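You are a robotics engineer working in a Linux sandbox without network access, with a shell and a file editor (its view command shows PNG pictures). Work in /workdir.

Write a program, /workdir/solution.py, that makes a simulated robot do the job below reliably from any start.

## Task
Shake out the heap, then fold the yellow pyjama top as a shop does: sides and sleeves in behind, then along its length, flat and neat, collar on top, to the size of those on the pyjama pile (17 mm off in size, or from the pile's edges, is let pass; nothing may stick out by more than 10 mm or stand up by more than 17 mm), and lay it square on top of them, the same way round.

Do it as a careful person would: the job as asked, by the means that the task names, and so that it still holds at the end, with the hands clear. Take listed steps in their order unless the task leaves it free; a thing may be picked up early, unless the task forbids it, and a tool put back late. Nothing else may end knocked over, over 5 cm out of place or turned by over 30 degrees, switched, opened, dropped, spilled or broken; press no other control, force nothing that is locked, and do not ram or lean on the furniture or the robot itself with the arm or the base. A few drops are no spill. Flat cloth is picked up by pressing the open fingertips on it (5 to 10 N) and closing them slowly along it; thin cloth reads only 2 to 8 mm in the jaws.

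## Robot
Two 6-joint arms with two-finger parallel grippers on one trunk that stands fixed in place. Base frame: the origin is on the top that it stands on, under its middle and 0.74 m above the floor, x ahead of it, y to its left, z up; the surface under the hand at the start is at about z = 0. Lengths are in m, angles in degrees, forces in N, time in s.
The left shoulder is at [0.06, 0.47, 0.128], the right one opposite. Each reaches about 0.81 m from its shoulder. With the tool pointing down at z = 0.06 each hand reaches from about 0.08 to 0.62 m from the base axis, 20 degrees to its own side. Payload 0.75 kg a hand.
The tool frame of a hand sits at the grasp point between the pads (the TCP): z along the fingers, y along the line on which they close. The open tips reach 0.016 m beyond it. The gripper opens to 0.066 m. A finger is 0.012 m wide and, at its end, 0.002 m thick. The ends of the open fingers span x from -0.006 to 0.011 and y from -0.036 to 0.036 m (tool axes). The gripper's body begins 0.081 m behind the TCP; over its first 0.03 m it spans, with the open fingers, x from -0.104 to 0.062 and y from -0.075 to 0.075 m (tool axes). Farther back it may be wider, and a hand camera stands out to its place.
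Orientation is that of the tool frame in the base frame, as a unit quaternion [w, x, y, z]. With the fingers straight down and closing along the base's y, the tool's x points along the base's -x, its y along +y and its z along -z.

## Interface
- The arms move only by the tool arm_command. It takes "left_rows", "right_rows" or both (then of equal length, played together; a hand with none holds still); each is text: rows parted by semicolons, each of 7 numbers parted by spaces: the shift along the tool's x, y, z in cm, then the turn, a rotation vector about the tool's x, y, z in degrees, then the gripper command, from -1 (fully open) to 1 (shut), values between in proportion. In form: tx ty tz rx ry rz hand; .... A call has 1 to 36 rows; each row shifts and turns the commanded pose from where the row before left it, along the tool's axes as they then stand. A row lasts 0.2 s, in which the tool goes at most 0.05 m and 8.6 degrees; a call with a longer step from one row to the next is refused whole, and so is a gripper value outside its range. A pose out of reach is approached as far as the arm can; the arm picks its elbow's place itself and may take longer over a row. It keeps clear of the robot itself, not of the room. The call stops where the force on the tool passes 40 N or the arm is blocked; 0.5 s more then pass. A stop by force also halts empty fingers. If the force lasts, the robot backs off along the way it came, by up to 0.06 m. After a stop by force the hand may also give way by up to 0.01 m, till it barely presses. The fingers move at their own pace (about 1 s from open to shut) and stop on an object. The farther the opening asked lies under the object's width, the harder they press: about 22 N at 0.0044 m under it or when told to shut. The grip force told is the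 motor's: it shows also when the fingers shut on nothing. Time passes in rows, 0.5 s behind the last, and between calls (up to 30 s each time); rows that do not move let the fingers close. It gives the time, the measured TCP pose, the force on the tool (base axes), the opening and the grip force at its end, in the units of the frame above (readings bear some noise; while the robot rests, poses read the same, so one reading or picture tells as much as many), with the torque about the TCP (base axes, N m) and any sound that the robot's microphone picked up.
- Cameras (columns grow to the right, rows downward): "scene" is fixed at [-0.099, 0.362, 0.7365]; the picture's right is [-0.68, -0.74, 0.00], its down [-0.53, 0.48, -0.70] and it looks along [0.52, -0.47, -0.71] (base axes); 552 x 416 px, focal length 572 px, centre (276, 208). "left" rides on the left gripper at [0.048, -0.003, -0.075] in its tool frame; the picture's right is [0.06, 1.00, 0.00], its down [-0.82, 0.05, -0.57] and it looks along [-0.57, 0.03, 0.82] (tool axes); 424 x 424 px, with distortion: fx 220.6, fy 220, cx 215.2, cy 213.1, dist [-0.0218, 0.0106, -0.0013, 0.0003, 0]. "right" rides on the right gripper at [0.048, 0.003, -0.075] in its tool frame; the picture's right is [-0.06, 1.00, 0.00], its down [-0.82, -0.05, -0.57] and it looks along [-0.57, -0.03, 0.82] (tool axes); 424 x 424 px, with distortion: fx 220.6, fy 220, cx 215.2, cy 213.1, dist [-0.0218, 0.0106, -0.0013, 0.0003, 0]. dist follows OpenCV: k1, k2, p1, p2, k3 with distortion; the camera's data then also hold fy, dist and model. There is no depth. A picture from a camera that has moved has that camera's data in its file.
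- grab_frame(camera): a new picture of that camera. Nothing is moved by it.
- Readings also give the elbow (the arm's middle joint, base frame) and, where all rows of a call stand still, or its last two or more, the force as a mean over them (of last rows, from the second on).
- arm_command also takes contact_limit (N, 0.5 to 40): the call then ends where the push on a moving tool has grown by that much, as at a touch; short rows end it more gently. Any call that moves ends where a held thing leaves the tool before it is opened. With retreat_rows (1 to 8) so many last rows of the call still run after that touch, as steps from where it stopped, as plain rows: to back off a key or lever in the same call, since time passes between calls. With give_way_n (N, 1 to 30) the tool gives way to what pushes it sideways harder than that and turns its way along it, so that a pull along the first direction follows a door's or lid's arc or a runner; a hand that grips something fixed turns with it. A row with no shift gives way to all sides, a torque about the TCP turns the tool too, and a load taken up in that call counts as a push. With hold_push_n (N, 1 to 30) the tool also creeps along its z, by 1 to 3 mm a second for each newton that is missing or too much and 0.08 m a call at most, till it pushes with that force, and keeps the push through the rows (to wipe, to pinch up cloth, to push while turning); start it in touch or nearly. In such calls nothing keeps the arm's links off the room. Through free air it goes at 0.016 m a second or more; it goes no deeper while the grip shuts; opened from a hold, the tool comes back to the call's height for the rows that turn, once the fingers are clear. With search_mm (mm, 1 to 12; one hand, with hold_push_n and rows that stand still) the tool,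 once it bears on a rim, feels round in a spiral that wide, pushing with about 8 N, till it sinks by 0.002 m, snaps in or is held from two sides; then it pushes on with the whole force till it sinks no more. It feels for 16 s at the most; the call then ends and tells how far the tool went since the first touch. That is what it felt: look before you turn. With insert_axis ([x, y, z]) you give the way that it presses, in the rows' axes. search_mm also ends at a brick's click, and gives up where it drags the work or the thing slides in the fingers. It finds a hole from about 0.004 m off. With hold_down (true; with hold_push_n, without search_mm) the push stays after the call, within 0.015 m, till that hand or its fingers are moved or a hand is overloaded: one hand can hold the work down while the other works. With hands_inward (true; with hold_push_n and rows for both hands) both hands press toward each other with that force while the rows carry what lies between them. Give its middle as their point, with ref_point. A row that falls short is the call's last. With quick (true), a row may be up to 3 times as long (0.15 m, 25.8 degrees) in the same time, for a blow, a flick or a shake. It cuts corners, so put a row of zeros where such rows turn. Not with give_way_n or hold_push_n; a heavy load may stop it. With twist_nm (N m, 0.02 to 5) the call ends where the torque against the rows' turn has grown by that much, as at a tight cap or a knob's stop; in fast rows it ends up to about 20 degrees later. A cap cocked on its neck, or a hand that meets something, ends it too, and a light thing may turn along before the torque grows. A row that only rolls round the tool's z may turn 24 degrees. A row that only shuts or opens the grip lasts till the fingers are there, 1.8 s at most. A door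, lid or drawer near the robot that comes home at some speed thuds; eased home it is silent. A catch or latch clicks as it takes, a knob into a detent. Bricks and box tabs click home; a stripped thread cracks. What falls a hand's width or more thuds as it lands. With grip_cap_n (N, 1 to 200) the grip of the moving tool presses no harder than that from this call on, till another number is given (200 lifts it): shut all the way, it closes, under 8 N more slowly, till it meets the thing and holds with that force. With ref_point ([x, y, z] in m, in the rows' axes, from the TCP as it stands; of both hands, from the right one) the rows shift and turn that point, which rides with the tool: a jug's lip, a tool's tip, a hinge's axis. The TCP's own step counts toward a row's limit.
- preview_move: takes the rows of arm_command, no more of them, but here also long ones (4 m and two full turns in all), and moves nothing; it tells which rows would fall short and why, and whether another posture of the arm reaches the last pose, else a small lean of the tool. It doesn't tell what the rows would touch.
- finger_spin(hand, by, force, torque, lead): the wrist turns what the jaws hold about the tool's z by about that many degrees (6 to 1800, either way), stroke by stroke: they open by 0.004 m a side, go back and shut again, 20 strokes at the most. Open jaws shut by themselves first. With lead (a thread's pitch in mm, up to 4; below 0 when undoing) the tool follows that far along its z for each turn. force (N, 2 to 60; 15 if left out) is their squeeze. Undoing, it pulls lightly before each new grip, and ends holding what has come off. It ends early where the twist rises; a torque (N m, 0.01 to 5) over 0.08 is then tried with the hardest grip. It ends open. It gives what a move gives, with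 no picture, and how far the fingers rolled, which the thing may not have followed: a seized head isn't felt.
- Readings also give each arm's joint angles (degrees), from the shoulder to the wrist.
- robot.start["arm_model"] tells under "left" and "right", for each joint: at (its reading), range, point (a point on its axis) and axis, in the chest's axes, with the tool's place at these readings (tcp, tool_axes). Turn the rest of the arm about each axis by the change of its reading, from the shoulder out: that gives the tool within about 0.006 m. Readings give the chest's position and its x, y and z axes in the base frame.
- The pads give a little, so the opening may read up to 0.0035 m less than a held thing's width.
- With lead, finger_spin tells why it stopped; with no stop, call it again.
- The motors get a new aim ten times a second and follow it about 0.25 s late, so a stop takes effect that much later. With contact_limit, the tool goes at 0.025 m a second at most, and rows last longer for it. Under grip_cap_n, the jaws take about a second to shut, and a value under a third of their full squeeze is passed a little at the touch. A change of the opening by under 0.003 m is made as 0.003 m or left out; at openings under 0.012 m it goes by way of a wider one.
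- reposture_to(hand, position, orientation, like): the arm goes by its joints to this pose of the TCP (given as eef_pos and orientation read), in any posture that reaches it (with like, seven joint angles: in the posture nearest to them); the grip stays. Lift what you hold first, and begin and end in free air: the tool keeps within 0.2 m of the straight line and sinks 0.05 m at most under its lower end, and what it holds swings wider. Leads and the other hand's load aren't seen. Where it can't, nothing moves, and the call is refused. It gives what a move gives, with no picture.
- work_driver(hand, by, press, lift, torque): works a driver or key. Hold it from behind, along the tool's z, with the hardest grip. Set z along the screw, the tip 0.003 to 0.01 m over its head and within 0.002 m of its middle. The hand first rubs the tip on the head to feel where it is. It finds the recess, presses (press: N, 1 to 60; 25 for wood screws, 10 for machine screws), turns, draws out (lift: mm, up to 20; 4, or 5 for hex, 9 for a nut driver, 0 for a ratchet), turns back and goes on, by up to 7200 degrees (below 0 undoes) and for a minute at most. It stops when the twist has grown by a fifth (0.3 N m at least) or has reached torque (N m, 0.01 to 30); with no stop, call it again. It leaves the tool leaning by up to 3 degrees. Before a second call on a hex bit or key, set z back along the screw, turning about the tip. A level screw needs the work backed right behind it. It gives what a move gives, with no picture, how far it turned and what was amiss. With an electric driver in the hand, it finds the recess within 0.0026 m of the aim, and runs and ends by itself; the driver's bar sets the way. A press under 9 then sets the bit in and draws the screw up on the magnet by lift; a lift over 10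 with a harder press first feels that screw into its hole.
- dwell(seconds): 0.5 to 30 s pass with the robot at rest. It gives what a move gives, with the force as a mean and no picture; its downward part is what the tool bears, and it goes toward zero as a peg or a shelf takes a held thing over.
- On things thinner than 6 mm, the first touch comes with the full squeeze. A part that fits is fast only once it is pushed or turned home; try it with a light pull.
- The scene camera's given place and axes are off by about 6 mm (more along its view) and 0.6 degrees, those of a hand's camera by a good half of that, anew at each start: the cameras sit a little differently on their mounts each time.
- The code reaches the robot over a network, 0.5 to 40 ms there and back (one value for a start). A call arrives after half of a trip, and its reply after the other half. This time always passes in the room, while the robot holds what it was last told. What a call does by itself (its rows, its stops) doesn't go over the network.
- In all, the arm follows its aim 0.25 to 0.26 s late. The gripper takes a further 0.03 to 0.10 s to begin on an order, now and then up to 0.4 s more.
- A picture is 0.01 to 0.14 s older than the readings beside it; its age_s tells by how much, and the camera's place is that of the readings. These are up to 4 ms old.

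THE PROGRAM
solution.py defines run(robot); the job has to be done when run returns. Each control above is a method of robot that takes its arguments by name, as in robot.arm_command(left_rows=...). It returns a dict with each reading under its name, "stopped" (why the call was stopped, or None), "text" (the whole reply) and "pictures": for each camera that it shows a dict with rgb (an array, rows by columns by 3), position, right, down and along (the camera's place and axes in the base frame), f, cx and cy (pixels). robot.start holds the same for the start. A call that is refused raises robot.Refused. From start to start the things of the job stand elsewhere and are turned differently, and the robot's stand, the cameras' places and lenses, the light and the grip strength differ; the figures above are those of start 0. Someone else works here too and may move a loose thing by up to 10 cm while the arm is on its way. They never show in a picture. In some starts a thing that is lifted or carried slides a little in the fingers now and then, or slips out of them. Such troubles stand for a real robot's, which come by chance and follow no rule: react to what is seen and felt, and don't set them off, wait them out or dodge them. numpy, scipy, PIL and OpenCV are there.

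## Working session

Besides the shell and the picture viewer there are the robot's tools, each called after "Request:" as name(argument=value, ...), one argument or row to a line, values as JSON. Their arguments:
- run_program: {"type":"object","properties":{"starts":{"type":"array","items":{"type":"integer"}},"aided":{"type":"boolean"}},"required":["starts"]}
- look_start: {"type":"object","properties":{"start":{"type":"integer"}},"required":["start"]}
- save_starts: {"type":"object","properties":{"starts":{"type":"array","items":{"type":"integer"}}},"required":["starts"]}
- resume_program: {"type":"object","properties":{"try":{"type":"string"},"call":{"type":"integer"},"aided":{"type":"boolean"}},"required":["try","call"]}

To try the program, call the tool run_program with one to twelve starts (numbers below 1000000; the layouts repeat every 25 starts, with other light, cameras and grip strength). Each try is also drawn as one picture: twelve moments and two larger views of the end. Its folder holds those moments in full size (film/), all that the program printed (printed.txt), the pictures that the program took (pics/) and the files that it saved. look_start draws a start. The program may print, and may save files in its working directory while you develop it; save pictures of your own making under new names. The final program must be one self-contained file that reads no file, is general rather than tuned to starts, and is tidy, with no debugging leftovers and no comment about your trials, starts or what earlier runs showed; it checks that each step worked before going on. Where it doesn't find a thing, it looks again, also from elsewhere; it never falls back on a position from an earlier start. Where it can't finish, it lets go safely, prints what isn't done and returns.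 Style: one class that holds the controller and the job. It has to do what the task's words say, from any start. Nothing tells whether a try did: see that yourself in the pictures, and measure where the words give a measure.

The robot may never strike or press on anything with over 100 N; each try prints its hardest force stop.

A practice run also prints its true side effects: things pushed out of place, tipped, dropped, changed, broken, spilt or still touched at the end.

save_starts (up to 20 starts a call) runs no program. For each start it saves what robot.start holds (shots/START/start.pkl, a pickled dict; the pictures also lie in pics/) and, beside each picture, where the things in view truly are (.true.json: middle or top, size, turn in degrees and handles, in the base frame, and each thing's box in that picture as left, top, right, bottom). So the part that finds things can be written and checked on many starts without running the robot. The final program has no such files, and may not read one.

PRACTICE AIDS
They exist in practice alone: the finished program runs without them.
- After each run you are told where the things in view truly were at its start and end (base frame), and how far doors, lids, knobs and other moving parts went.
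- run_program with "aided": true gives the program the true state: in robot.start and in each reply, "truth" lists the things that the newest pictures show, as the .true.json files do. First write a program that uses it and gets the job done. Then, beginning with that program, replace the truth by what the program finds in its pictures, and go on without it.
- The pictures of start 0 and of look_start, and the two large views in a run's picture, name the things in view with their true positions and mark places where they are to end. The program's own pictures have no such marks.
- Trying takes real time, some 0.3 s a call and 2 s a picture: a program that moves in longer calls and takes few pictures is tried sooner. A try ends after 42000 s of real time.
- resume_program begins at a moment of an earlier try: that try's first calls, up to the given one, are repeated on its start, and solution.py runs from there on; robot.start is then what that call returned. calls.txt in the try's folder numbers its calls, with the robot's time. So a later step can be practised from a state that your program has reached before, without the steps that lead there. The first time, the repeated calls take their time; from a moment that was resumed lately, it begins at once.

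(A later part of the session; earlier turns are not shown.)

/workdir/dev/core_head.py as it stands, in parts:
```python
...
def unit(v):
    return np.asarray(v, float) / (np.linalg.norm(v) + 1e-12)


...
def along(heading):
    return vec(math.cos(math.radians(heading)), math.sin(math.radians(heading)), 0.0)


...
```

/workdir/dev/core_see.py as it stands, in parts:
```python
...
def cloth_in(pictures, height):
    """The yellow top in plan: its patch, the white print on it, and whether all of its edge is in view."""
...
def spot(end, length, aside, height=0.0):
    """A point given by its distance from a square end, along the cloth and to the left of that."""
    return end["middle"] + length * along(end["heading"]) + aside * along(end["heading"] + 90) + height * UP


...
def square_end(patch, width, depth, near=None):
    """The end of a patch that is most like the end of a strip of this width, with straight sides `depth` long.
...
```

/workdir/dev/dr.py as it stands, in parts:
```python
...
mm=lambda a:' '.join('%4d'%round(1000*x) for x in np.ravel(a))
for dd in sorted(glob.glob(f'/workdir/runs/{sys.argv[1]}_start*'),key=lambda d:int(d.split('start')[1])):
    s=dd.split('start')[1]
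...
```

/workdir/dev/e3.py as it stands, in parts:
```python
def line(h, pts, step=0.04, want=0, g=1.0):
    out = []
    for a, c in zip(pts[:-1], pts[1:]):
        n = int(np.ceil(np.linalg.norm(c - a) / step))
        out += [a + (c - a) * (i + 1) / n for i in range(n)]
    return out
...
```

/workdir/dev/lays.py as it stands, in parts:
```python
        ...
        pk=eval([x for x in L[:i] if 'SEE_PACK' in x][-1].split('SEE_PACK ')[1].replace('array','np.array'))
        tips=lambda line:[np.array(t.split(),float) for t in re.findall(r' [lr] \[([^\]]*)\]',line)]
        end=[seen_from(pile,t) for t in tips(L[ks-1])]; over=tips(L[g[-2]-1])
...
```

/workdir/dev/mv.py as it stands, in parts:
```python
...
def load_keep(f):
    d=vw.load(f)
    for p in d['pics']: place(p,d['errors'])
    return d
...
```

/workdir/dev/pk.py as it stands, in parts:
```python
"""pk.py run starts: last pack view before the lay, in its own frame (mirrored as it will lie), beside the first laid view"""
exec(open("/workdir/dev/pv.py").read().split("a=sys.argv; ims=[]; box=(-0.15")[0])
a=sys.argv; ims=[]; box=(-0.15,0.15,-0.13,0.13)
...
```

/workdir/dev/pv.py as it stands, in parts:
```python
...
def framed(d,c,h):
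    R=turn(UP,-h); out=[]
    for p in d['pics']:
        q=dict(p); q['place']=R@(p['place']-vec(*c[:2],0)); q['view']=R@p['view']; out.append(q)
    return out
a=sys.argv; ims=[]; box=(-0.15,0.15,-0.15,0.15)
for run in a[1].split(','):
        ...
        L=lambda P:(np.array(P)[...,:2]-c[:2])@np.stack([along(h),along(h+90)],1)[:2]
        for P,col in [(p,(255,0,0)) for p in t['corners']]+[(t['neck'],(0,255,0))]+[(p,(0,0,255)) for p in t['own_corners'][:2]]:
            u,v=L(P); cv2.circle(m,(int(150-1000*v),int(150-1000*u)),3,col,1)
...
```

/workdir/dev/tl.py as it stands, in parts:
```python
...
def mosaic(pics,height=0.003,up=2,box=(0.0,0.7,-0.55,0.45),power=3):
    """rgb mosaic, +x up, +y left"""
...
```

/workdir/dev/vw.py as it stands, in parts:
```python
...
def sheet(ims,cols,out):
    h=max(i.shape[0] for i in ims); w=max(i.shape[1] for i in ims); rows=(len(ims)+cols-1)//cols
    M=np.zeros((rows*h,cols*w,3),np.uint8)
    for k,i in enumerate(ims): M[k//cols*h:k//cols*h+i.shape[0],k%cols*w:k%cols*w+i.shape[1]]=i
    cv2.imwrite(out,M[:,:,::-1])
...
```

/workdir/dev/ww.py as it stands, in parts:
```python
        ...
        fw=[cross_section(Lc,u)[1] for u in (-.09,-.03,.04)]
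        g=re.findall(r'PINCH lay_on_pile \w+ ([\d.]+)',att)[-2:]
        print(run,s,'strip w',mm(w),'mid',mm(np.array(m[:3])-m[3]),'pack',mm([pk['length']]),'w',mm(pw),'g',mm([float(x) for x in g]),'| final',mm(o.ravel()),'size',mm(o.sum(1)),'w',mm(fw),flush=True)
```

Request:
run_program(
  starts=[175,176,178,181,182,185,187,189,191,194,195,199],
  aided=true,
)

```text
start 175: the program ran to its end; ended at 1813 s after 1294 calls; force stops 0; side effects: none; picture: runs/032_start175/film.png
truly, at the start (base frame, m): yellow pyjama top middle [0.288, 0.057, 0.032], its own corners (two of the hem, then the upper outer ends) [[0.209, 0.053, 0.001], [0.281, 0.062, 0.001], [0.337, -0.041, 0.001], [0.233, 0.134, 0.001]], the middle of its top edge [0.372, 0.035, 0.005], 20% lying open; folded pyjama top middle [0.374, -0.37, 0.031], turned -88.0 degrees; folded pyjama top middle [0.384, -0.365, 0.01], turned -91.0 degrees
truly, at the end (base frame, m): yellow pyjama top middle [0.36, -0.388, 0.053], its own corners (two of the hem, then the upper outer ends) [[0.433, -0.37, 0.048], [0.412, -0.425, 0.052], [0.387, -0.329, 0.059], [0.381, -0.441, 0.056]], the middle of its top edge [0.471, -0.385, 0.043], 27% lying open; folded pyjama top middle [0.384, -0.383, 0.031], turned -95.0 degrees; folded pyjama top middle [0.397, -0.386, 0.01], turned -96.0 degrees
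Against the pile, the top's length is -15 mm and its width -2 mm.
Against the pile, the top's length is -5 mm and its width -3 mm.
Against the pile, the top's length is -14 mm and its width +1 mm.
While laying the top on the pile, the top has not come to the pile's size: starting over.
Against the pile, the top's length is +0 mm and its width +10 mm.
done
175 real 13777

start 176: the program ran to its end; ended at 2229 s after 1666 calls; force stops 0; side effects: pj top is still touched; picture: runs/032_start176/film.png
truly, at the start (base frame, m): yellow pyjama top middle [0.288, 0.057, 0.032], its own corners (two of the hem, then the upper outer ends) [[0.209, 0.053, 0.001], [0.281, 0.062, 0.001], [0.337, -0.041, 0.001], [0.233, 0.134, 0.001]], the middle of its top edge [0.372, 0.035, 0.005], 20% lying open; folded pyjama top middle [0.316, -0.428, 0.031], turned -75.0 degrees; folded pyjama top middle [0.326, -0.415, 0.01], turned -77.0 degrees
truly, at the end (base frame, m): yellow pyjama top middle [0.335, 0.061, 0.004], its own corners (two of the hem, then the upper outer ends) [[0.544, 0.202, 0.012], [0.541, -0.1, 0.006], [0.216, -0.178, 0.009], [0.261, 0.305, 0.001]], the middle of its top edge [0.15, 0.069, 0.002], 94% lying open; folded pyjama top middle [0.33, -0.413, 0.01], turned -74.0 degrees; folded pyjama top middle [0.317, -0.422, 0.031], turned -74.0 degrees
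Against the pile, the top's length is -6 mm and its width +10 mm.
Against the pile, the top's length is -4 mm and its width +10 mm.
Against the pile, the top's length is -0 mm and its width +8 mm.
While laying the top on the pile, the top has not come to lie square on the pile: starting over.
While laying the top flat, the fingers get no hold on the cloth.
Against the pile, the top's length is -5 mm and its width +7 mm.
Against the pile, the top's length is -5 mm and its width +7 mm.
Against the pile, the top's length is -3 mm and its width +7 mm.
While laying the top on the pile, the top has not come to lie square on the pile: starting over.
BUG cap
176 real 14509

start 178: the program ran to its end; ended at 568 s after 420 calls; force stops 0; side effects: none; picture: runs/032_start178/film.png
truly, at the start (base frame, m): yellow pyjama top middle [0.288, 0.057, 0.032], its own corners (two of the hem, then the upper outer ends) [[0.209, 0.053, 0.001], [0.281, 0.062, 0.001], [0.337, -0.041, 0.001], [0.233, 0.134, 0.001]], the middle of its top edge [0.372, 0.035, 0.005], 20% lying open; folded pyjama top middle [0.266, -0.358, 0.031], turned -59.0 degrees; folded pyjama top middle [0.271, -0.353, 0.01], turned -61.0 degrees
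truly, at the end (base frame, m): yellow pyjama top middle [0.268, -0.369, 0.056], its own corners (two of the hem, then the upper outer ends) [[0.29, -0.348, 0.055], [0.328, -0.352, 0.049], [0.28, -0.299, 0.058], [0.346, -0.384, 0.05]], the middle of its top edge [0.349, -0.294, 0.049], 25% lying open; folded pyjama top middle [0.275, -0.361, 0.031], turned -64.0 degrees; folded pyjama top middle [0.283, -0.359, 0.01], turned -63.0 degrees
Against the pile, the top's length is +8 mm and its width +2 mm.
done
178 real 5244

start 181: the program ran to its end; ended at 528 s after 391 calls; force stops 0; side effects: none; picture: runs/032_start181/film.png
truly, at the start (base frame, m): yellow pyjama top middle [0.288, 0.057, 0.032], its own corners (two of the hem, then the upper outer ends) [[0.209, 0.053, 0.001], [0.281, 0.062, 0.001], [0.337, -0.041, 0.001], [0.233, 0.134, 0.001]], the middle of its top edge [0.372, 0.035, 0.005], 20% lying open
truly, at the end (base frame, m): yellow pyjama top middle [0.357, -0.434, 0.054], its own corners (two of the hem, then the upper outer ends) [[0.429, -0.419, 0.054], [0.416, -0.453, 0.059], [0.384, -0.394, 0.057], [0.39, -0.48, 0.05]], the middle of its top edge [0.456, -0.428, 0.043], 26% lying open; folded pyjama top middle [0.378, -0.441, 0.031], turned -94.0 degrees; folded pyjama top middle [0.389, -0.442, 0.01], turned -94.0 degrees
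Against the pile, the top's length is +1 mm and its width +4 mm.
done
181 real 4906

start 182: the program ran to its end; ended at 1955 s after 1513 calls; force stops 0; side effects: pj top is still touched; picture: runs/032_start182/film.png
truly, at the start (base frame, m): yellow pyjama top middle [0.288, 0.057, 0.032], its own corners (two of the hem, then the upper outer ends) [[0.209, 0.053, 0.001], [0.281, 0.062, 0.001], [0.337, -0.041, 0.001], [0.233, 0.134, 0.001]], the middle of its top edge [0.372, 0.035, 0.005], 20% lying open; folded pyjama top middle [0.347, -0.354, 0.031], turned -61.0 degrees; folded pyjama top middle [0.353, -0.349, 0.01], turned -64.0 degrees
truly, at the end (base frame, m): yellow pyjama top middle [0.477, 0.088, 0.233], its own corners (two of the hem, then the upper outer ends) [[0.463, 0.222, 0.459], [0.471, -0.079, 0.439], [0.532, -0.088, 0.092], [0.498, 0.274, 0.156]], the middle of its top edge [0.475, 0.111, 0.04], 17% lying open
Against the pile, the top's length is -4 mm and its width +26 mm.
While laying the top on the pile, the top has not come to the pile's size: starting over.
While laying the top flat, the cloth has slipped or caught.
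Against the pile, the top's length is -17 mm and its width +41 mm.
While laying the top on the pile, the top has not come to the pile's size: starting over.
BUG cap
182 real 14500

start 185: the program ran to its end; ended at 519 s after 391 calls; force stops 0; side effects: none; picture: runs/032_start185/film.png
truly, at the start (base frame, m): yellow pyjama top middle [0.288, 0.057, 0.032], its own corners (two of the hem, then the upper outer ends) [[0.209, 0.053, 0.001], [0.281, 0.062, 0.001], [0.337, -0.041, 0.001], [0.233, 0.134, 0.001]], the middle of its top edge [0.372, 0.035, 0.005], 20% lying open; folded pyjama top middle [0.398, -0.376, 0.031], turned -75.0 degrees; folded pyjama top middle [0.407, -0.364, 0.01], turned -77.0 degrees
truly, at the end (base frame, m): yellow pyjama top middle [0.385, -0.382, 0.054], its own corners (two of the hem, then the upper outer ends) [[0.467, -0.364, 0.062], [0.446, -0.387, 0.051], [0.388, -0.335, 0.056], [0.41, -0.432, 0.051]], the middle of its top edge [0.483, -0.365, 0.045], 25% lying open; folded pyjama top middle [0.404, -0.391, 0.031], turned -79.0 degrees; folded pyjama top middle [0.416, -0.38, 0.01], turned -80.0 degrees
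Against the pile, the top's length is -7 mm and its width -1 mm.
done
185 real 4968

start 187: the program ran to its end; ended at 494 s after 375 calls; force stops 0; side effects: none; picture: runs/032_start187/film.png
truly, at the start (base frame, m): yellow pyjama top middle [0.282, 0.039, 0.032], its own corners (two of the hem, then the upper outer ends) [[0.361, 0.044, 0.001], [0.289, 0.035, 0.001], [0.233, 0.137, 0.001], [0.337, -0.038, 0.001]], the middle of its top edge [0.198, 0.061, 0.005], 20% lying open; folded pyjama top middle [0.358, -0.369, 0.031], turned -105.0 degrees; folded pyjama top middle [0.368, -0.369, 0.01], turned -108.0 degrees
truly, at the end (base frame, m): yellow pyjama top middle [0.357, -0.37, 0.054], its own corners (two of the hem, then the upper outer ends) [[0.414, -0.369, 0.055], [0.391, -0.432, 0.055], [0.388, -0.328, 0.055], [0.386, -0.425, 0.051]], the middle of its top edge [0.466, -0.406, 0.052], 26% lying open; folded pyjama top middle [0.362, -0.383, 0.031], turned -107.0 degrees; folded pyjama top middle [0.374, -0.385, 0.01], turned -108.0 degrees
Against the pile, the top's length is -12 mm and its width +12 mm.
done
187 real 4436

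start 189: the program ran to its end; ended at 557 s after 390 calls; force stops 0; side effects: none; picture: runs/032_start189/film.png
truly, at the start (base frame, m): yellow pyjama top middle [0.288, 0.057, 0.032], its own corners (two of the hem, then the upper outer ends) [[0.209, 0.053, 0.001], [0.281, 0.062, 0.001], [0.337, -0.041, 0.001], [0.233, 0.134, 0.001]], the middle of its top edge [0.372, 0.035, 0.005], 20% lying open; folded pyjama top middle [0.287, -0.399, 0.031], turned -70.0 degrees; folded pyjama top middle [0.295, -0.389, 0.01], turned -72.0 degrees
truly, at the end (base frame, m): yellow pyjama top middle [0.273, -0.414, 0.053], its own corners (two of the hem, then the upper outer ends) [[0.344, -0.379, 0.05], [0.331, -0.432, 0.055], [0.285, -0.36, 0.062], [0.308, -0.466, 0.051]], the middle of its top edge [0.384, -0.377, 0.045], 27% lying open; folded pyjama top middle [0.294, -0.413, 0.031], turned -75.0 degrees; folded pyjama top middle [0.304, -0.406, 0.01], turned -75.0 degrees
Against the pile, the top's length is -3 mm and its width +7 mm.
done
189 real 5348

start 191: the program ran to its end; ended at 571 s after 413 calls; force stops 0; side effects: none; picture: runs/032_start191/film.png
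truly, at the start (base frame, m): yellow pyjama top middle [0.288, 0.057, 0.032], its own corners (two of the hem, then the upper outer ends) [[0.209, 0.053, 0.001], [0.281, 0.062, 0.001], [0.337, -0.041, 0.001], [0.233, 0.134, 0.001]], the middle of its top edge [0.372, 0.035, 0.005], 20% lying open; folded pyjama top middle [0.382, -0.382, 0.031], turned -106.0 degrees; folded pyjama top middle [0.391, -0.381, 0.01], turned -108.0 degrees
truly, at the end (base frame, m): yellow pyjama top middle [0.382, -0.396, 0.055], its own corners (two of the hem, then the upper outer ends) [[0.472, -0.389, 0.052], [0.42, -0.439, 0.052], [0.432, -0.362, 0.061], [0.393, -0.46, 0.055]], the middle of its top edge [0.486, -0.433, 0.047], 26% lying open; folded pyjama top middle [0.395, -0.401, 0.031], turned -109.0 degrees; folded pyjama top middle [0.407, -0.404, 0.01], turned -109.0 degrees
Against the pile, the top's length is -9 mm and its width +2 mm.
done
191 real 5263

start 194: the program ran to its end; ended at 1498 s after 1176 calls; force stops 1, the hardest at 42 N; side effects: none; picture: runs/032_start194/film.png
truly, at the start (base frame, m): yellow pyjama top middle [0.288, 0.057, 0.032], its own corners (two of the hem, then the upper outer ends) [[0.209, 0.053, 0.001], [0.281, 0.062, 0.001], [0.337, -0.041, 0.001], [0.233, 0.134, 0.001]], the middle of its top edge [0.372, 0.035, 0.005], 20% lying open; folded pyjama top middle [0.421, -0.375, 0.031], turned -107.0 degrees; folded pyjama top middle [0.431, -0.374, 0.01], turned -109.0 degrees
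truly, at the end (base frame, m): yellow pyjama top middle [0.41, -0.374, 0.055], its own corners (two of the hem, then the upper outer ends) [[0.486, -0.383, 0.054], [0.44, -0.409, 0.051], [0.454, -0.338, 0.055], [0.422, -0.439, 0.051]], the middle of its top edge [0.512, -0.436, 0.051], 26% lying open; folded pyjama top middle [0.421, -0.385, 0.031], turned -116.0 degrees; folded pyjama top middle [0.431, -0.383, 0.01], turned -117.0 degrees
While laying the top on the pile, the top's front does not show: starting over.
While laying the top flat, the cloth has slipped or caught.
Against the pile, the top's length is -7 mm and its width -1 mm.
done
194 real 11522

start 195: the program ran to its end; ended at 623 s after 427 calls; force stops 0; side effects: none; picture: runs/032_start195/film.png
truly, at the start (base frame, m): yellow pyjama top middle [0.282, 0.039, 0.032], its own corners (two of the hem, then the upper outer ends) [[0.361, 0.044, 0.001], [0.289, 0.035, 0.001], [0.233, 0.137, 0.001], [0.337, -0.038, 0.001]], the middle of its top edge [0.198, 0.061, 0.005], 20% lying open; folded pyjama top middle [0.455, -0.344, 0.031], turned -118.0 degrees; folded pyjama top middle [0.464, -0.34, 0.01], turned -121.0 degrees
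truly, at the end (base frame, m): yellow pyjama top middle [0.435, -0.343, 0.054], its own corners (two of the hem, then the upper outer ends) [[0.496, -0.366, 0.055], [0.477, -0.389, 0.053], [0.455, -0.31, 0.062], [0.444, -0.404, 0.051]], the middle of its top edge [0.533, -0.401, 0.045], 27% lying open; folded pyjama top middle [0.448, -0.353, 0.031], turned -123.0 degrees; folded pyjama top middle [0.457, -0.352, 0.01], turned -123.0 degrees
Against the pile, the top's length is -10 mm and its width +10 mm.
Against the pile, the top's length is -5 mm and its width +13 mm.
done
195 real 5672

start 199: the program ran to its end; ended at 1875 s after 1370 calls; force stops 0; side effects: none; picture: runs/032_start199/film.png
truly, at the start (base frame, m): yellow pyjama top middle [0.288, 0.057, 0.032], its own corners (two of the hem, then the upper outer ends) [[0.209, 0.053, 0.001], [0.281, 0.062, 0.001], [0.337, -0.041, 0.001], [0.233, 0.134, 0.001]], the middle of its top edge [0.372, 0.035, 0.005], 20% lying open; folded pyjama top middle [0.406, -0.387, 0.031], turned -71.0 degrees; folded pyjama top middle [0.415, -0.378, 0.01], turned -73.0 degrees
truly, at the end (base frame, m): yellow pyjama top middle [0.404, -0.396, 0.054], its own corners (two of the hem, then the upper outer ends) [[0.462, -0.367, 0.051], [0.47, -0.425, 0.054], [0.436, -0.347, 0.054], [0.444, -0.455, 0.053]], the middle of its top edge [0.498, -0.401, 0.043], 27% lying open; folded pyjama top middle [0.423, -0.395, 0.031], turned -85.0 degrees; folded pyjama top middle [0.437, -0.387, 0.01], turned -83.0 degrees
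While laying the top on the pile, the top's front does not show: starting over.
Against the pile, the top's length is +2 mm and its width +8 mm.
done
199 real 13801
```

```bash
cd /workdir/dev; python3 at.py 032; python3 pf.py 032 all all | cut -c1-220; grep -h "PRINT\|STOP\|ATTEMPT" /workdir/runs/032_start{176,182,194,199}/log.txt | cut -c1-200
```

```text
032 175 top w324 L435 f1.00 z23 | strip w163 L437 | pack w172 L250 hw152 | g 6.7 6.2 | [-14, -1, 9, -8, -15, 1] ome to the pile's size
032 175 top w319 L437 f1.00 z18 | strip w171 L432 | pack w177 L253 hw166 | g 6.2 7.1 | [-8, 8, -3, 13, 0, 10]  None
032 176 top w324 L435 f1.00 z17 | strip w169 L431 | pack w180 L243 hw160 | g 7.0 7.3 | [1, -1, 17, -9, 0, 8] lie square on the pile
032 176 top w318 L431 f0.99 z16 | strip w160 L431 | pack w170 L253 hw152 | g 7.8 7.6 | [-4, 0, -12, 19, -4, 7] lie square on the pile
032 178 top w314 L430 f0.96 z24 | strip w155 L437 | pack w169 L255 hw130 | g 7.4 8.6 | [13, -5, -1, 3, 8, 2]  None
032 181 top w327 L442 f1.00 z25 | strip w167 L434 | pack w183 L247 hw163 | g 6.5 6.2 | [-5, 6, 7, -4, 1, 3]  None
032 182 top w319 L434 f1.00 z17 | strip w163 L442 | pack w166 L257 hw153 | g 6.1 6.8 | [-4, 0, 3, 23, -4, 26] ome to the pile's size
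032 182 top w311 L452 f0.99 z20 | strip w150 L448 | pack w157 L252 hw142 | g 4.7 5.4 7.6 | [-10, -8, 17, 24, -18, 41] ome to the pile's size
032 185 top w326 L443 f1.00 z29 | strip w165 L432 | pack w182 L240 hw161 | g 6.7 6.7 | [-7, 0, 10, -11, -7, -1]  None
032 187 top w318 L443 f0.99 z26 | strip w167 L446 | pack w176 L251 hw148 | g 8.3 7.0 | [-4, -8, 13, -1, -12, 12]  None
032 189 top w327 L440 f1.00 z21 | strip w165 L432 | pack w178 L246 hw163 | g 6.7 6.5 | [-7, 4, 7, 0, -3, 7]  None
032 191 top w319 L436 f0.99 z20 | strip w162 L435 | pack w172 L251 hw158 | g 7.2 7.2 | [-7, -2, -1, 3, -9, 2]  None
032 194 top w330 L438 f1.00 z31 | strip w172 L432 | pack w185 L239 hw174 | g 6.1 6.8 | [] p on the pile, the top's front does not show: starting over.
032 194 top w321 L429 f0.98 z23 | strip w161 L432 | pack w178 L249 hw160 | g 6.8 6.5 | [-7, 0, 7, -8, -7, -1]  None
032 195 top w325 L441 f1.00 z19 | strip w176 L435 | pack w186 L249 hw170 | g 6.6 7.8 | [-5, -1, 7, 6, -6, 13]  None
032 199 top w326 L440 f1.00 z30 | strip w174 L433 | pack w186 L246 hw170 | g 4.6 1.2 1.7 8.1 | [] p on the pile, the top's front does not show: starting over.
032 199 top w323 L433 f1.00 z21 | strip w168 L430 | pack w179 L247 hw169 | g 7.5 7.1 | [-2, 4, 2, 6, 2, 8]  None
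175 022 max -40  15   0  -4 size -25  -4 | fold   3  12 | left -46  -4 | right -32  -7 | moon 0.0033 z  43 est   3   0   0  -1 teal   3 -122   2  -1
175 024 max   1 -16   4  -7 size -15  -4 | fold -34 -18 | left  -4   1 | right -14  -9 | moon 0.0026 z  35 est   4   0   0  -1 teal -214  -4 -45 -16
175 025 max   1 -16   4  -8 size -16  -4 | fold -34 -18 | left  -4   1 | right -14 -10 | moon 0.0026 z  35 est   4   0   0  -1 teal -214  -4 -57 -18
175 027 max  14 -20   5  -9 size  -5  -4 | fold -24 -20 | left  -3   3 | right -16 -13 | moon 0.0025 z  31 est   5   0   0  -1 teal -212  -3 -23 -13
175 028 max  14 -19   5  -9 size  -5  -4 | fold -24 -20 | left  -2   3 | right -16 -13 | moon 0.0026 z  31 est   5   0   0  -1 teal -213  -4 -23 -16
175 030 max  -9  -5   8  -9 size -14  -1 | fold -10  -7 | left  -1   5 | right -21 -13 | moon 0.0027 z  32 est   5   0   0  -1 teal   3 -128   2  -3
175 094 max -17   7  -4  13 size -10  10 | fold   4   5 | left -18 -10 | right -18   7 | moon 0.0028 z  39 est   3  -1   0  -1 teal   5 -162  -1  -1
175 096 max  -1   2  -5  15 size   1  10 | fold  -2   1 | left -16  -7 | right -12  10 | moon 0.0028 z  35 est   5  -1   0  -1 teal   4 -174  -2 -84
176 022 max -48  24   4  -8 size -24  -4 | fold  10  21 | left -31   2 | right -42 -12 | moon 0.0028 z  55 est  -5  -3   0  -1 teal  -1 -132   0  -3
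176 024 max  -7   1  15  -7 size  -6   8 | fold -23  -3 | left   1   8 | right -26 -11 | moon 0.0021 z  33 est  -4  -3   0  -1 teal  -5 -134 -140  -3
176 025 max  -6   1  15  -7 size  -5   8 | fold -23  -1 | left  -1   8 | right -26 -10 | moon 0.0021 z  33 est  -4  -3   0  -1 teal  -5 -146 -140  -3
176 026 max  -5   1  15  -7 size  -4   8 | fold -23  -1 | left   1   8 | right -26 -10 | moon 0.0021 z  33 est  -4  -3   0  -1 teal  -7 -136 -142  -3
176 027 max  -6   3  15  -7 size  -3   8 | fold -21  -1 | left   1   8 | right -26 -11 | moon 0.0021 z  33 est  -4  -3   0  -1 teal  -7 -148 -142  -3
176 028 max  -5   4  13  -7 size  -1   7 | fold -20   0 | left  -1   8 | right -24 -10 | moon 0.0021 z  32 est  -5  -3   0  -1 teal -12 -136 -148  -3
176 089 max -29  14 -16  18 size -15   1 | fold -77  11 | left -33 -25 | right -19  14 | moon 0.0026 z  47 est  -5  -3  -1  -1 teal   1 -11  -1  -2
176 091 max -11   5 -13  19 size  -6   6 | fold -89   1 | left -34 -26 | right  -4  16 | moon 0.0023 z  34 est  -5  -2  -1  -1 teal -21 -12  -1 -156
176 092 max -11   5 -13  19 size  -6   6 | fold -84   0 | left -34 -26 | right  -3  16 | moon 0.0023 z  34 est  -5  -2  -1  -1 teal -22 -12  -1 -156
176 093 max -11   4 -13  19 size  -7   6 | fold -87   0 | left -34 -26 | right  -3  16 | moon 0.0023 z  34 est  -5  -2  -1  -1 teal -22 -11  -1 -155
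176 094 max -11   4 -14  19 size  -6   5 | fold -87   1 | left -34 -26 | right  -3  16 | moon 0.0024 z  34 est  -5  -2  -1  -1 teal -23 -11  -1 -155
176 095 max -10   4 -13  19 size  -5   6 | fold -81   0 | left -35 -27 | right  -2  16 | moon 0.0024 z  33 est  -5  -1  -1  -1 teal -23 -11  -1 -154
178 022 max -50   7 -10   1 size -43  -9 | fold  -1   6 | left -40 -16 | right -86  -2 | moon 0.0020 z  81 est  -5  -5   1  -1 teal   3 -20   3  -5
178 024 max   9   2  -5   9 size  11   4 | fold -13  -3 | left -32 -16 | right -20   4 | moon 0.0022 z  42 est  -5  -5   1  -1 teal -103 -19   1 -164
181 021 max -30  13   5  -4 size -17   1 | fold   2   8 | left -58   1 | right -25 -10 | moon 0.0031 z  58 est   2   3  -3  -3 teal   2 -136   1  -2
181 023 max  -4   5   9  -8 size   1   1 | fold -12   1 | left   2   6 | right -17 -10 | moon 0.0026 z  37 est   2   3  -3  -3 teal   2 -188   1 -72
182 022 max -31  18  10  18 size -13  27 | fold   8  15 | left -15   5 | right -53  13 | moon 0.0031 z  48 est  -3   5   4   2 teal  -2 -166   2  -2
182 024 max  -6   6  10  20 size  -1  30 | fold  -4   4 | left -13   6 | right -34  14 | moon 0.0030 z  37 est  -3   5   4   2 teal -26 -173 -160  -2
182 090 max -35  25  26  27 size -10  53 | fold -48   1 | left -44   6 | right -44   2 | moon 0.0021 z  73 est  -2   6   4   1 teal  -3 -138   2   0
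182 092 max -10  -3  24  20 size -13  44 | fold -66 -21 | left -49  -6 | right -24   0 | moon 0.0018 z  58 est  -2   6   4   1 teal -130  -5  -4 -128
185 021 max -48  26   4  -8 size -22  -4 | fold  10  24 | left -108   2 | right -65 -14 | moon 0.0032 z  50 est  -7   2  -4  -4 teal   4 -109   0   0
185 023 max -13   2  11 -16 size -11  -5 | fold  -1   2 | left  -1   7 | right -23 -19 | moon 0.0027 z  34 est  -5   2  -4  -4 teal -24 -17 -166   0
187 020 max -34  11  13  -8 size -23   5 | fold  -8   6 | left -13   8 | right -45 -12 | moon 0.0024 z  50 est  -9   2   2   0 teal   1 -150  -2  -1
187 022 max -11   3  15  -3 size  -8  12 | fold  -6   1 | left   5  12 | right -16 -11 | moon 0.0025 z  44 est  -9   2   2   0 teal -17 -176 -159  -2
189 021 max -32  13  -1   0 size -19  -1 | fold   0  12 | left -23  -2 | right -23  -4 | moon 0.0025 z  39 est  -4  -3  -3  -3 teal   1 -161   1  -3
189 023 max -13   7   3   2 size  -6   5 | fold   1   4 | left  -9   1 | right -15  -1 | moon 0.0024 z  38 est  -4  -3  -3  -3 teal  -4 -168 -138  -3
191 022 max -36  26  -6   4 size -11  -2 | fold  14  21 | left -63  -8 | right -33   2 | moon 0.0032 z  56 est  -7   0  -1  -2 teal   4 -141   2   0
191 024 max -14   4  -1   1 size -10   0 | fold   0   2 | left  -9  -2 | right -19  -2 | moon 0.0027 z  35 est  -7   0  -1  -2 teal   2 -176   1 -143
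194 021 max -77  47  -3  32 size -30  29 | fold -24  25 | left -22  -7 | right -107  10 | moon 0.0001 z  58 est  -5  -5  -4  -4 teal   6 -125   0  -2
194 105 max -33  21  -7   7 size -12   0 | fold   7  15 | left -29 -12 | right -25  -2 | moon 0.0031 z  44 est  -5  -6  -4  -3 teal   7 -124   0  -2
194 107 max  -9  -2  -1  -3 size -11  -4 | fold  -6  -4 | left  -9  -2 | right -18  -8 | moon 0.0026 z  36 est   0  -6  -4  -3 teal -25 -92 -162  -2
195 020 max -21  11  -3   7 size -10   4 | fold  -1   9 | left -14  -7 | right -24   3 | moon 0.0034 z  42 est  -3  -2  -3  -2 teal   5 -168   1 -94
195 022 max -16   3   3   5 size -13   8 | fold  -1   2 | left  -5   0 | right -18   2 | moon 0.0027 z  34 est   0  -1  -3  -2 teal -14 -161 -150  -3
195 023 max -15   3   3   5 size -12   8 | fold   0   2 | left  -5   0 | right -19   2 | moon 0.0027 z  34 est   0  -1  -3  -2 teal -16 -161 -148  -3
195 025 max  -5  -3   5   6 size  -8  11 | fold  -9  -4 | left  -6   1 | right -17   2 | moon 0.0026 z  34 est   1  -1  -3  -2 teal -17 -161 -155  -3
199 020 max -67  40 -17  34 size -27  18 | fold -25  15 | left -90 -23 | right -49  18 | moon 0.0000 z  78 est  -8  -8  -3  -3 teal  10 -24   5  -3
199 110 max -35  21   0   1 size -14   1 | fold  18  19 | left -30  -2 | right -48  -1 | moon 0.0026 z  60 est  -4   1  -3  -3 teal   2 -156   1  -1
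199 112 max  -6   6   2   4 size  -1   6 | fold  -1   5 | left -10   0 | right -15  -1 | moon 0.0026 z  32 est  -3   1  -3  -3 teal   1 -205 -87 -29
[104.0 437 #95] ATTEMPT 1 {'FORCED': 0, 'CAP': 14500}
[527.2 5172 #399] PRINT Against the pile, the top's length is -6 mm and its width +10 mm.
[573.3 5337 #425] PRINT Against the pile, the top's length is -4 mm and its width +10 mm.
[619.2 5501 #451] PRINT Against the pile, the top's length is -0 mm and its width +8 mm.
[619.2 5501 #451] PRINT While laying the top on the pile, the top has not come to lie square on the pile: starting over.
[723.6 6072 #557] ATTEMPT 2 {'FORCED': 0, 'CAP': 14500}
[758.0 6397 #581] STOP shake_open stopped in row 1 (right hand): the force on the tool changed by as much as was asked; the commanded pose now lies on the row's line, as far along as the tool got
[804.4 6780 #616] STOP shake_open stopped in row 2 (left hand): the force on the tool changed by as much as was asked; the commanded pose now lies on the row's line, as far along as the tool got
[1047.3 8506 #797] PRINT While laying the top flat, the fingers get no hold on the cloth.
[1577.7 11754 #1173] PRINT Against the pile, the top's length is -5 mm and its width +7 mm.
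[1625.0 11897 #1199] PRINT Against the pile, the top's length is -5 mm and its width +7 mm.
[1672.2 12038 #1225] PRINT Against the pile, the top's length is -3 mm and its width +7 mm.
[1672.2 12038 #1225] PRINT While laying the top on the pile, the top has not come to lie square on the pile: starting over.
[1778.7 12443 #1326] ATTEMPT 3 {'FORCED': 0, 'CAP': 14500}
[1810.0 12696 #1351] STOP shake_open stopped in row 2 (left hand): the force on the tool changed by as much as was asked; the commanded pose now lies on the row's line, as far along as the tool got
[1923.3 13490 #1448] STOP shake_open stopped in row 1 (left hand): the force on the tool changed by as much as was asked; the commanded pose now lies on the row's line, as far along as the tool got
[2229.1 14509 #1665] PRINT BUG cap
[2229.1 14509 #1665] PRINT 176 real 14509
[113.7 585 #95] ATTEMPT 1 {'FORCED': 0, 'CAP': 14500}
[535.5 5361 #398] PRINT Against the pile, the top's length is -4 mm and its width +26 mm.
[535.5 5361 #398] PRINT While laying the top on the pile, the top has not come to the pile's size: starting over.
[623.4 5848 #486] ATTEMPT 2 {'FORCED': 0, 'CAP': 14500}
[708.0 6641 #546] STOP shake_open stopped in row 2 (left hand): the force on the tool changed by as much as was asked; the commanded pose now lies on the row's line, as far along as the tool got
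[832.0 7610 #650] STOP shake_open stopped in row 2 (left hand): the force on the tool changed by as much as was asked; the commanded pose now lies on the row's line, as far along as the tool got
[975.6 8716 #760] STOP lay_across stopped in row 4 (left hand): the held thing left the tool; the commanded pose is now the measured one
[975.6 8716 #760] PRINT While laying the top flat, the cloth has slipped or caught.
[1534.8 12589 #1135] PRINT Against the pile, the top's length is -17 mm and its width +41 mm.
[1534.8 12589 #1135] PRINT While laying the top on the pile, the top has not come to the pile's size: starting over.
[1665.2 13068 #1259] ATTEMPT 3 {'FORCED': 0, 'CAP': 14500}
[1955.0 14500 #1512] PRINT BUG cap
[1955.0 14500 #1512] PRINT 182 real 14500
[83.3 144 #88] STOP spread_heap stopped in row 9 (left hand): the held thing left the tool; the commanded pose is now the measured one
[108.2 583 #96] ATTEMPT 1 {'FORCED': 0, 'CAP': 14500}
[432.5 3949 #347] PRINT While laying the top on the pile, the top's front does not show: starting over.
[569.4 4742 #466] ATTEMPT 2 {'FORCED': 0, 'CAP': 14500}
[603.7 5245 #490] STOP shake_open stopped in row 2 (right hand): the held thing left the tool; the commanded pose is now the measured one
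[605.3 5264 #491] PRINT While laying the top flat, the cloth has slipped or caught.
[785.4 6790 #630] STOP shake_open stopped in row 2 (right hand): the force on the tool changed by as much as was asked; the commanded pose now lies on the row's line, as far along as the tool got
[829.7 7037 #666] STOP shake_open stopped in row 2 (left hand): the force on the tool changed by as much as was asked; the commanded pose now lies on the row's line, as far along as the tool got
[971.5 8057 #779] STOP shake_open stopped in row 13 (left hand): the force on the tool passed its limit at 42 N (the readings are from after the stop); the commanded pose is now the measured one
[1474.7 11408 #1161] PRINT Against the pile, the top's length is -7 mm and its width -1 mm.
[1498.4 11522 #1175] PRINT done
[1498.4 11522 #1175] PRINT 194 real 11522
[108.6 452 #95] ATTEMPT 1 {'FORCED': 0, 'CAP': 14500}
[427.5 3926 #332] PRINT While laying the top on the pile, the top's front does not show: starting over.
[559.1 4776 #446] ATTEMPT 2 {'FORCED': 0, 'CAP': 14500}
[684.8 6146 #540] STOP shake_open stopped in row 2 (left hand): the force on the tool changed by as much as was asked; the commanded pose now lies on the row's line, as far along as the tool got
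[763.9 6663 #605] STOP shake_open stopped in row 2 (left hand): the force on the tool changed by as much as was asked; the commanded pose now lies on the row's line, as far along as the tool got
[842.8 7260 #671] STOP shake_open stopped in row 2 (left hand): the force on the tool changed by as much as was asked; the commanded pose now lies on the row's line, as far along as the tool got
[1018.5 8673 #788] STOP shake_open stopped in row 2 (left hand): the force on the tool changed by as much as was asked; the commanded pose now lies on the row's line, as far along as the tool got
[1852.1 13756 #1354] PRINT Against the pile, the top's length is +2 mm and its width +8 mm.
[1874.6 13801 #1368] PRINT done
[1874.6 13801 #1368] PRINT 199 real 13801
```

```bash
cd /workdir/dev; python3 fl.py 032 all end 4
```

```text
(no output)
```

View /workdir/pics/v.png

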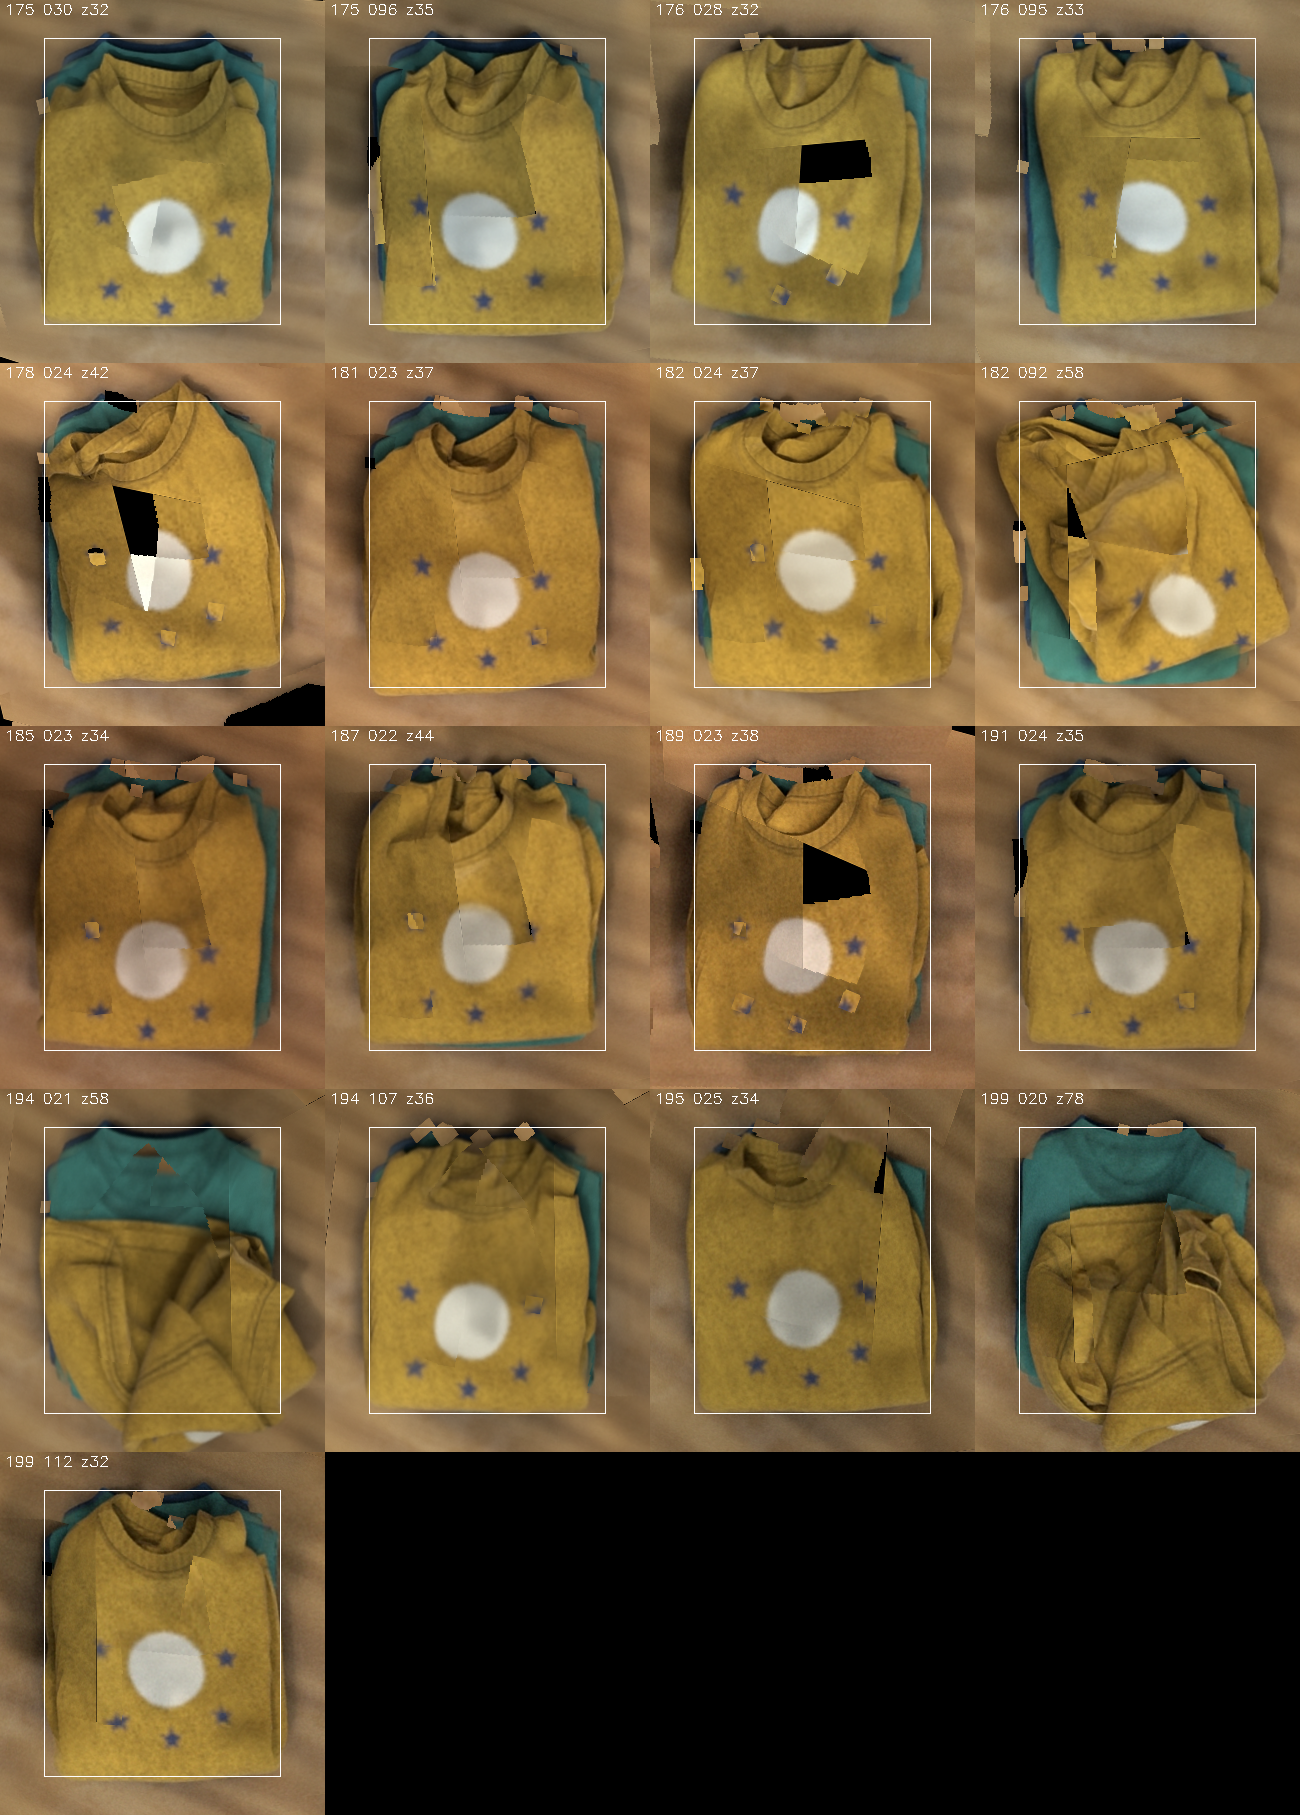

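```bash
cd /workdir/dev; cat > fg.py <<'EOF'
"""fg.py run: finger spots on packs"""
exec(open("/workdir/dev/pv.py").read().split("a=sys.argv; ims=[]; box=(-0.15")[0])
import re
ims=[]; box=(-0.04,0.16,-0.13,0.13)
for dd in sorted(glob.glob(f'/workdir/runs/{sys.argv[1]}_start*')):
    L=open(dd+'/log.txt').read().split('\n')
    groups={}
    for i in [j for j,l in enumerate(L) if 'PINCH lay_on_pile' in l]:
        groups.setdefault([int(l.split('KEEP ')[1].split()[0]) for l in L[:i] if 'KEEP' in l and ' pack ' in l][-1],[]).append(i)
    for k,js in groups.items():
        d=load_keep(f'{dd}/k{k:03d}_pack.pkl'); e=square_end(cloth_in(d['pics'],0.014)['patch'],0.18,0.17,180); c=spot(e,0.1145,0); h=e['heading']
        m=mosaic(framed(d,c,h),0.016,3,box,power=5).copy()
        F=lambda P:(np.array(P)[...,:2]-c[:2])@np.stack([along(h),along(h+90)],1)[:2]
        pix=lambda q:(int(1500*(box[3]-q[1])),int(1500*(box[1]-q[0])))
        g=[]; seen=set()
        for j in js:
            hand=L[j].split()[-2]; g.append(hand[0]+L[j].split()[-1][4:])
            if hand in seen: continue
            seen.add(hand)
            a,b=(F(np.array(re.search(r' [lr] \[([^\]]*)\]',L[n]).group(1).split(),float)) for n in (j-2,j-1))
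            u=unit(b-a); cv2.line(m,pix(a-.03*u),pix(a+.03*u),(255,0,0),1); cv2.circle(m,pix(b),3,(0,0,255),1)
        for P in d['truth']['own_corners']: cv2.circle(m,pix(F(P)),3,(0,255,255),1)
        cv2.putText(m,dd[-3:]+' '+' '.join(g),(4,14),0,0.5,(255,255,255),1); ims.append(m)
vw.sheet(ims,4,'/workdir/pics/v.png')
EOF
python3 fg.py 032
```

```text
(no output)
```

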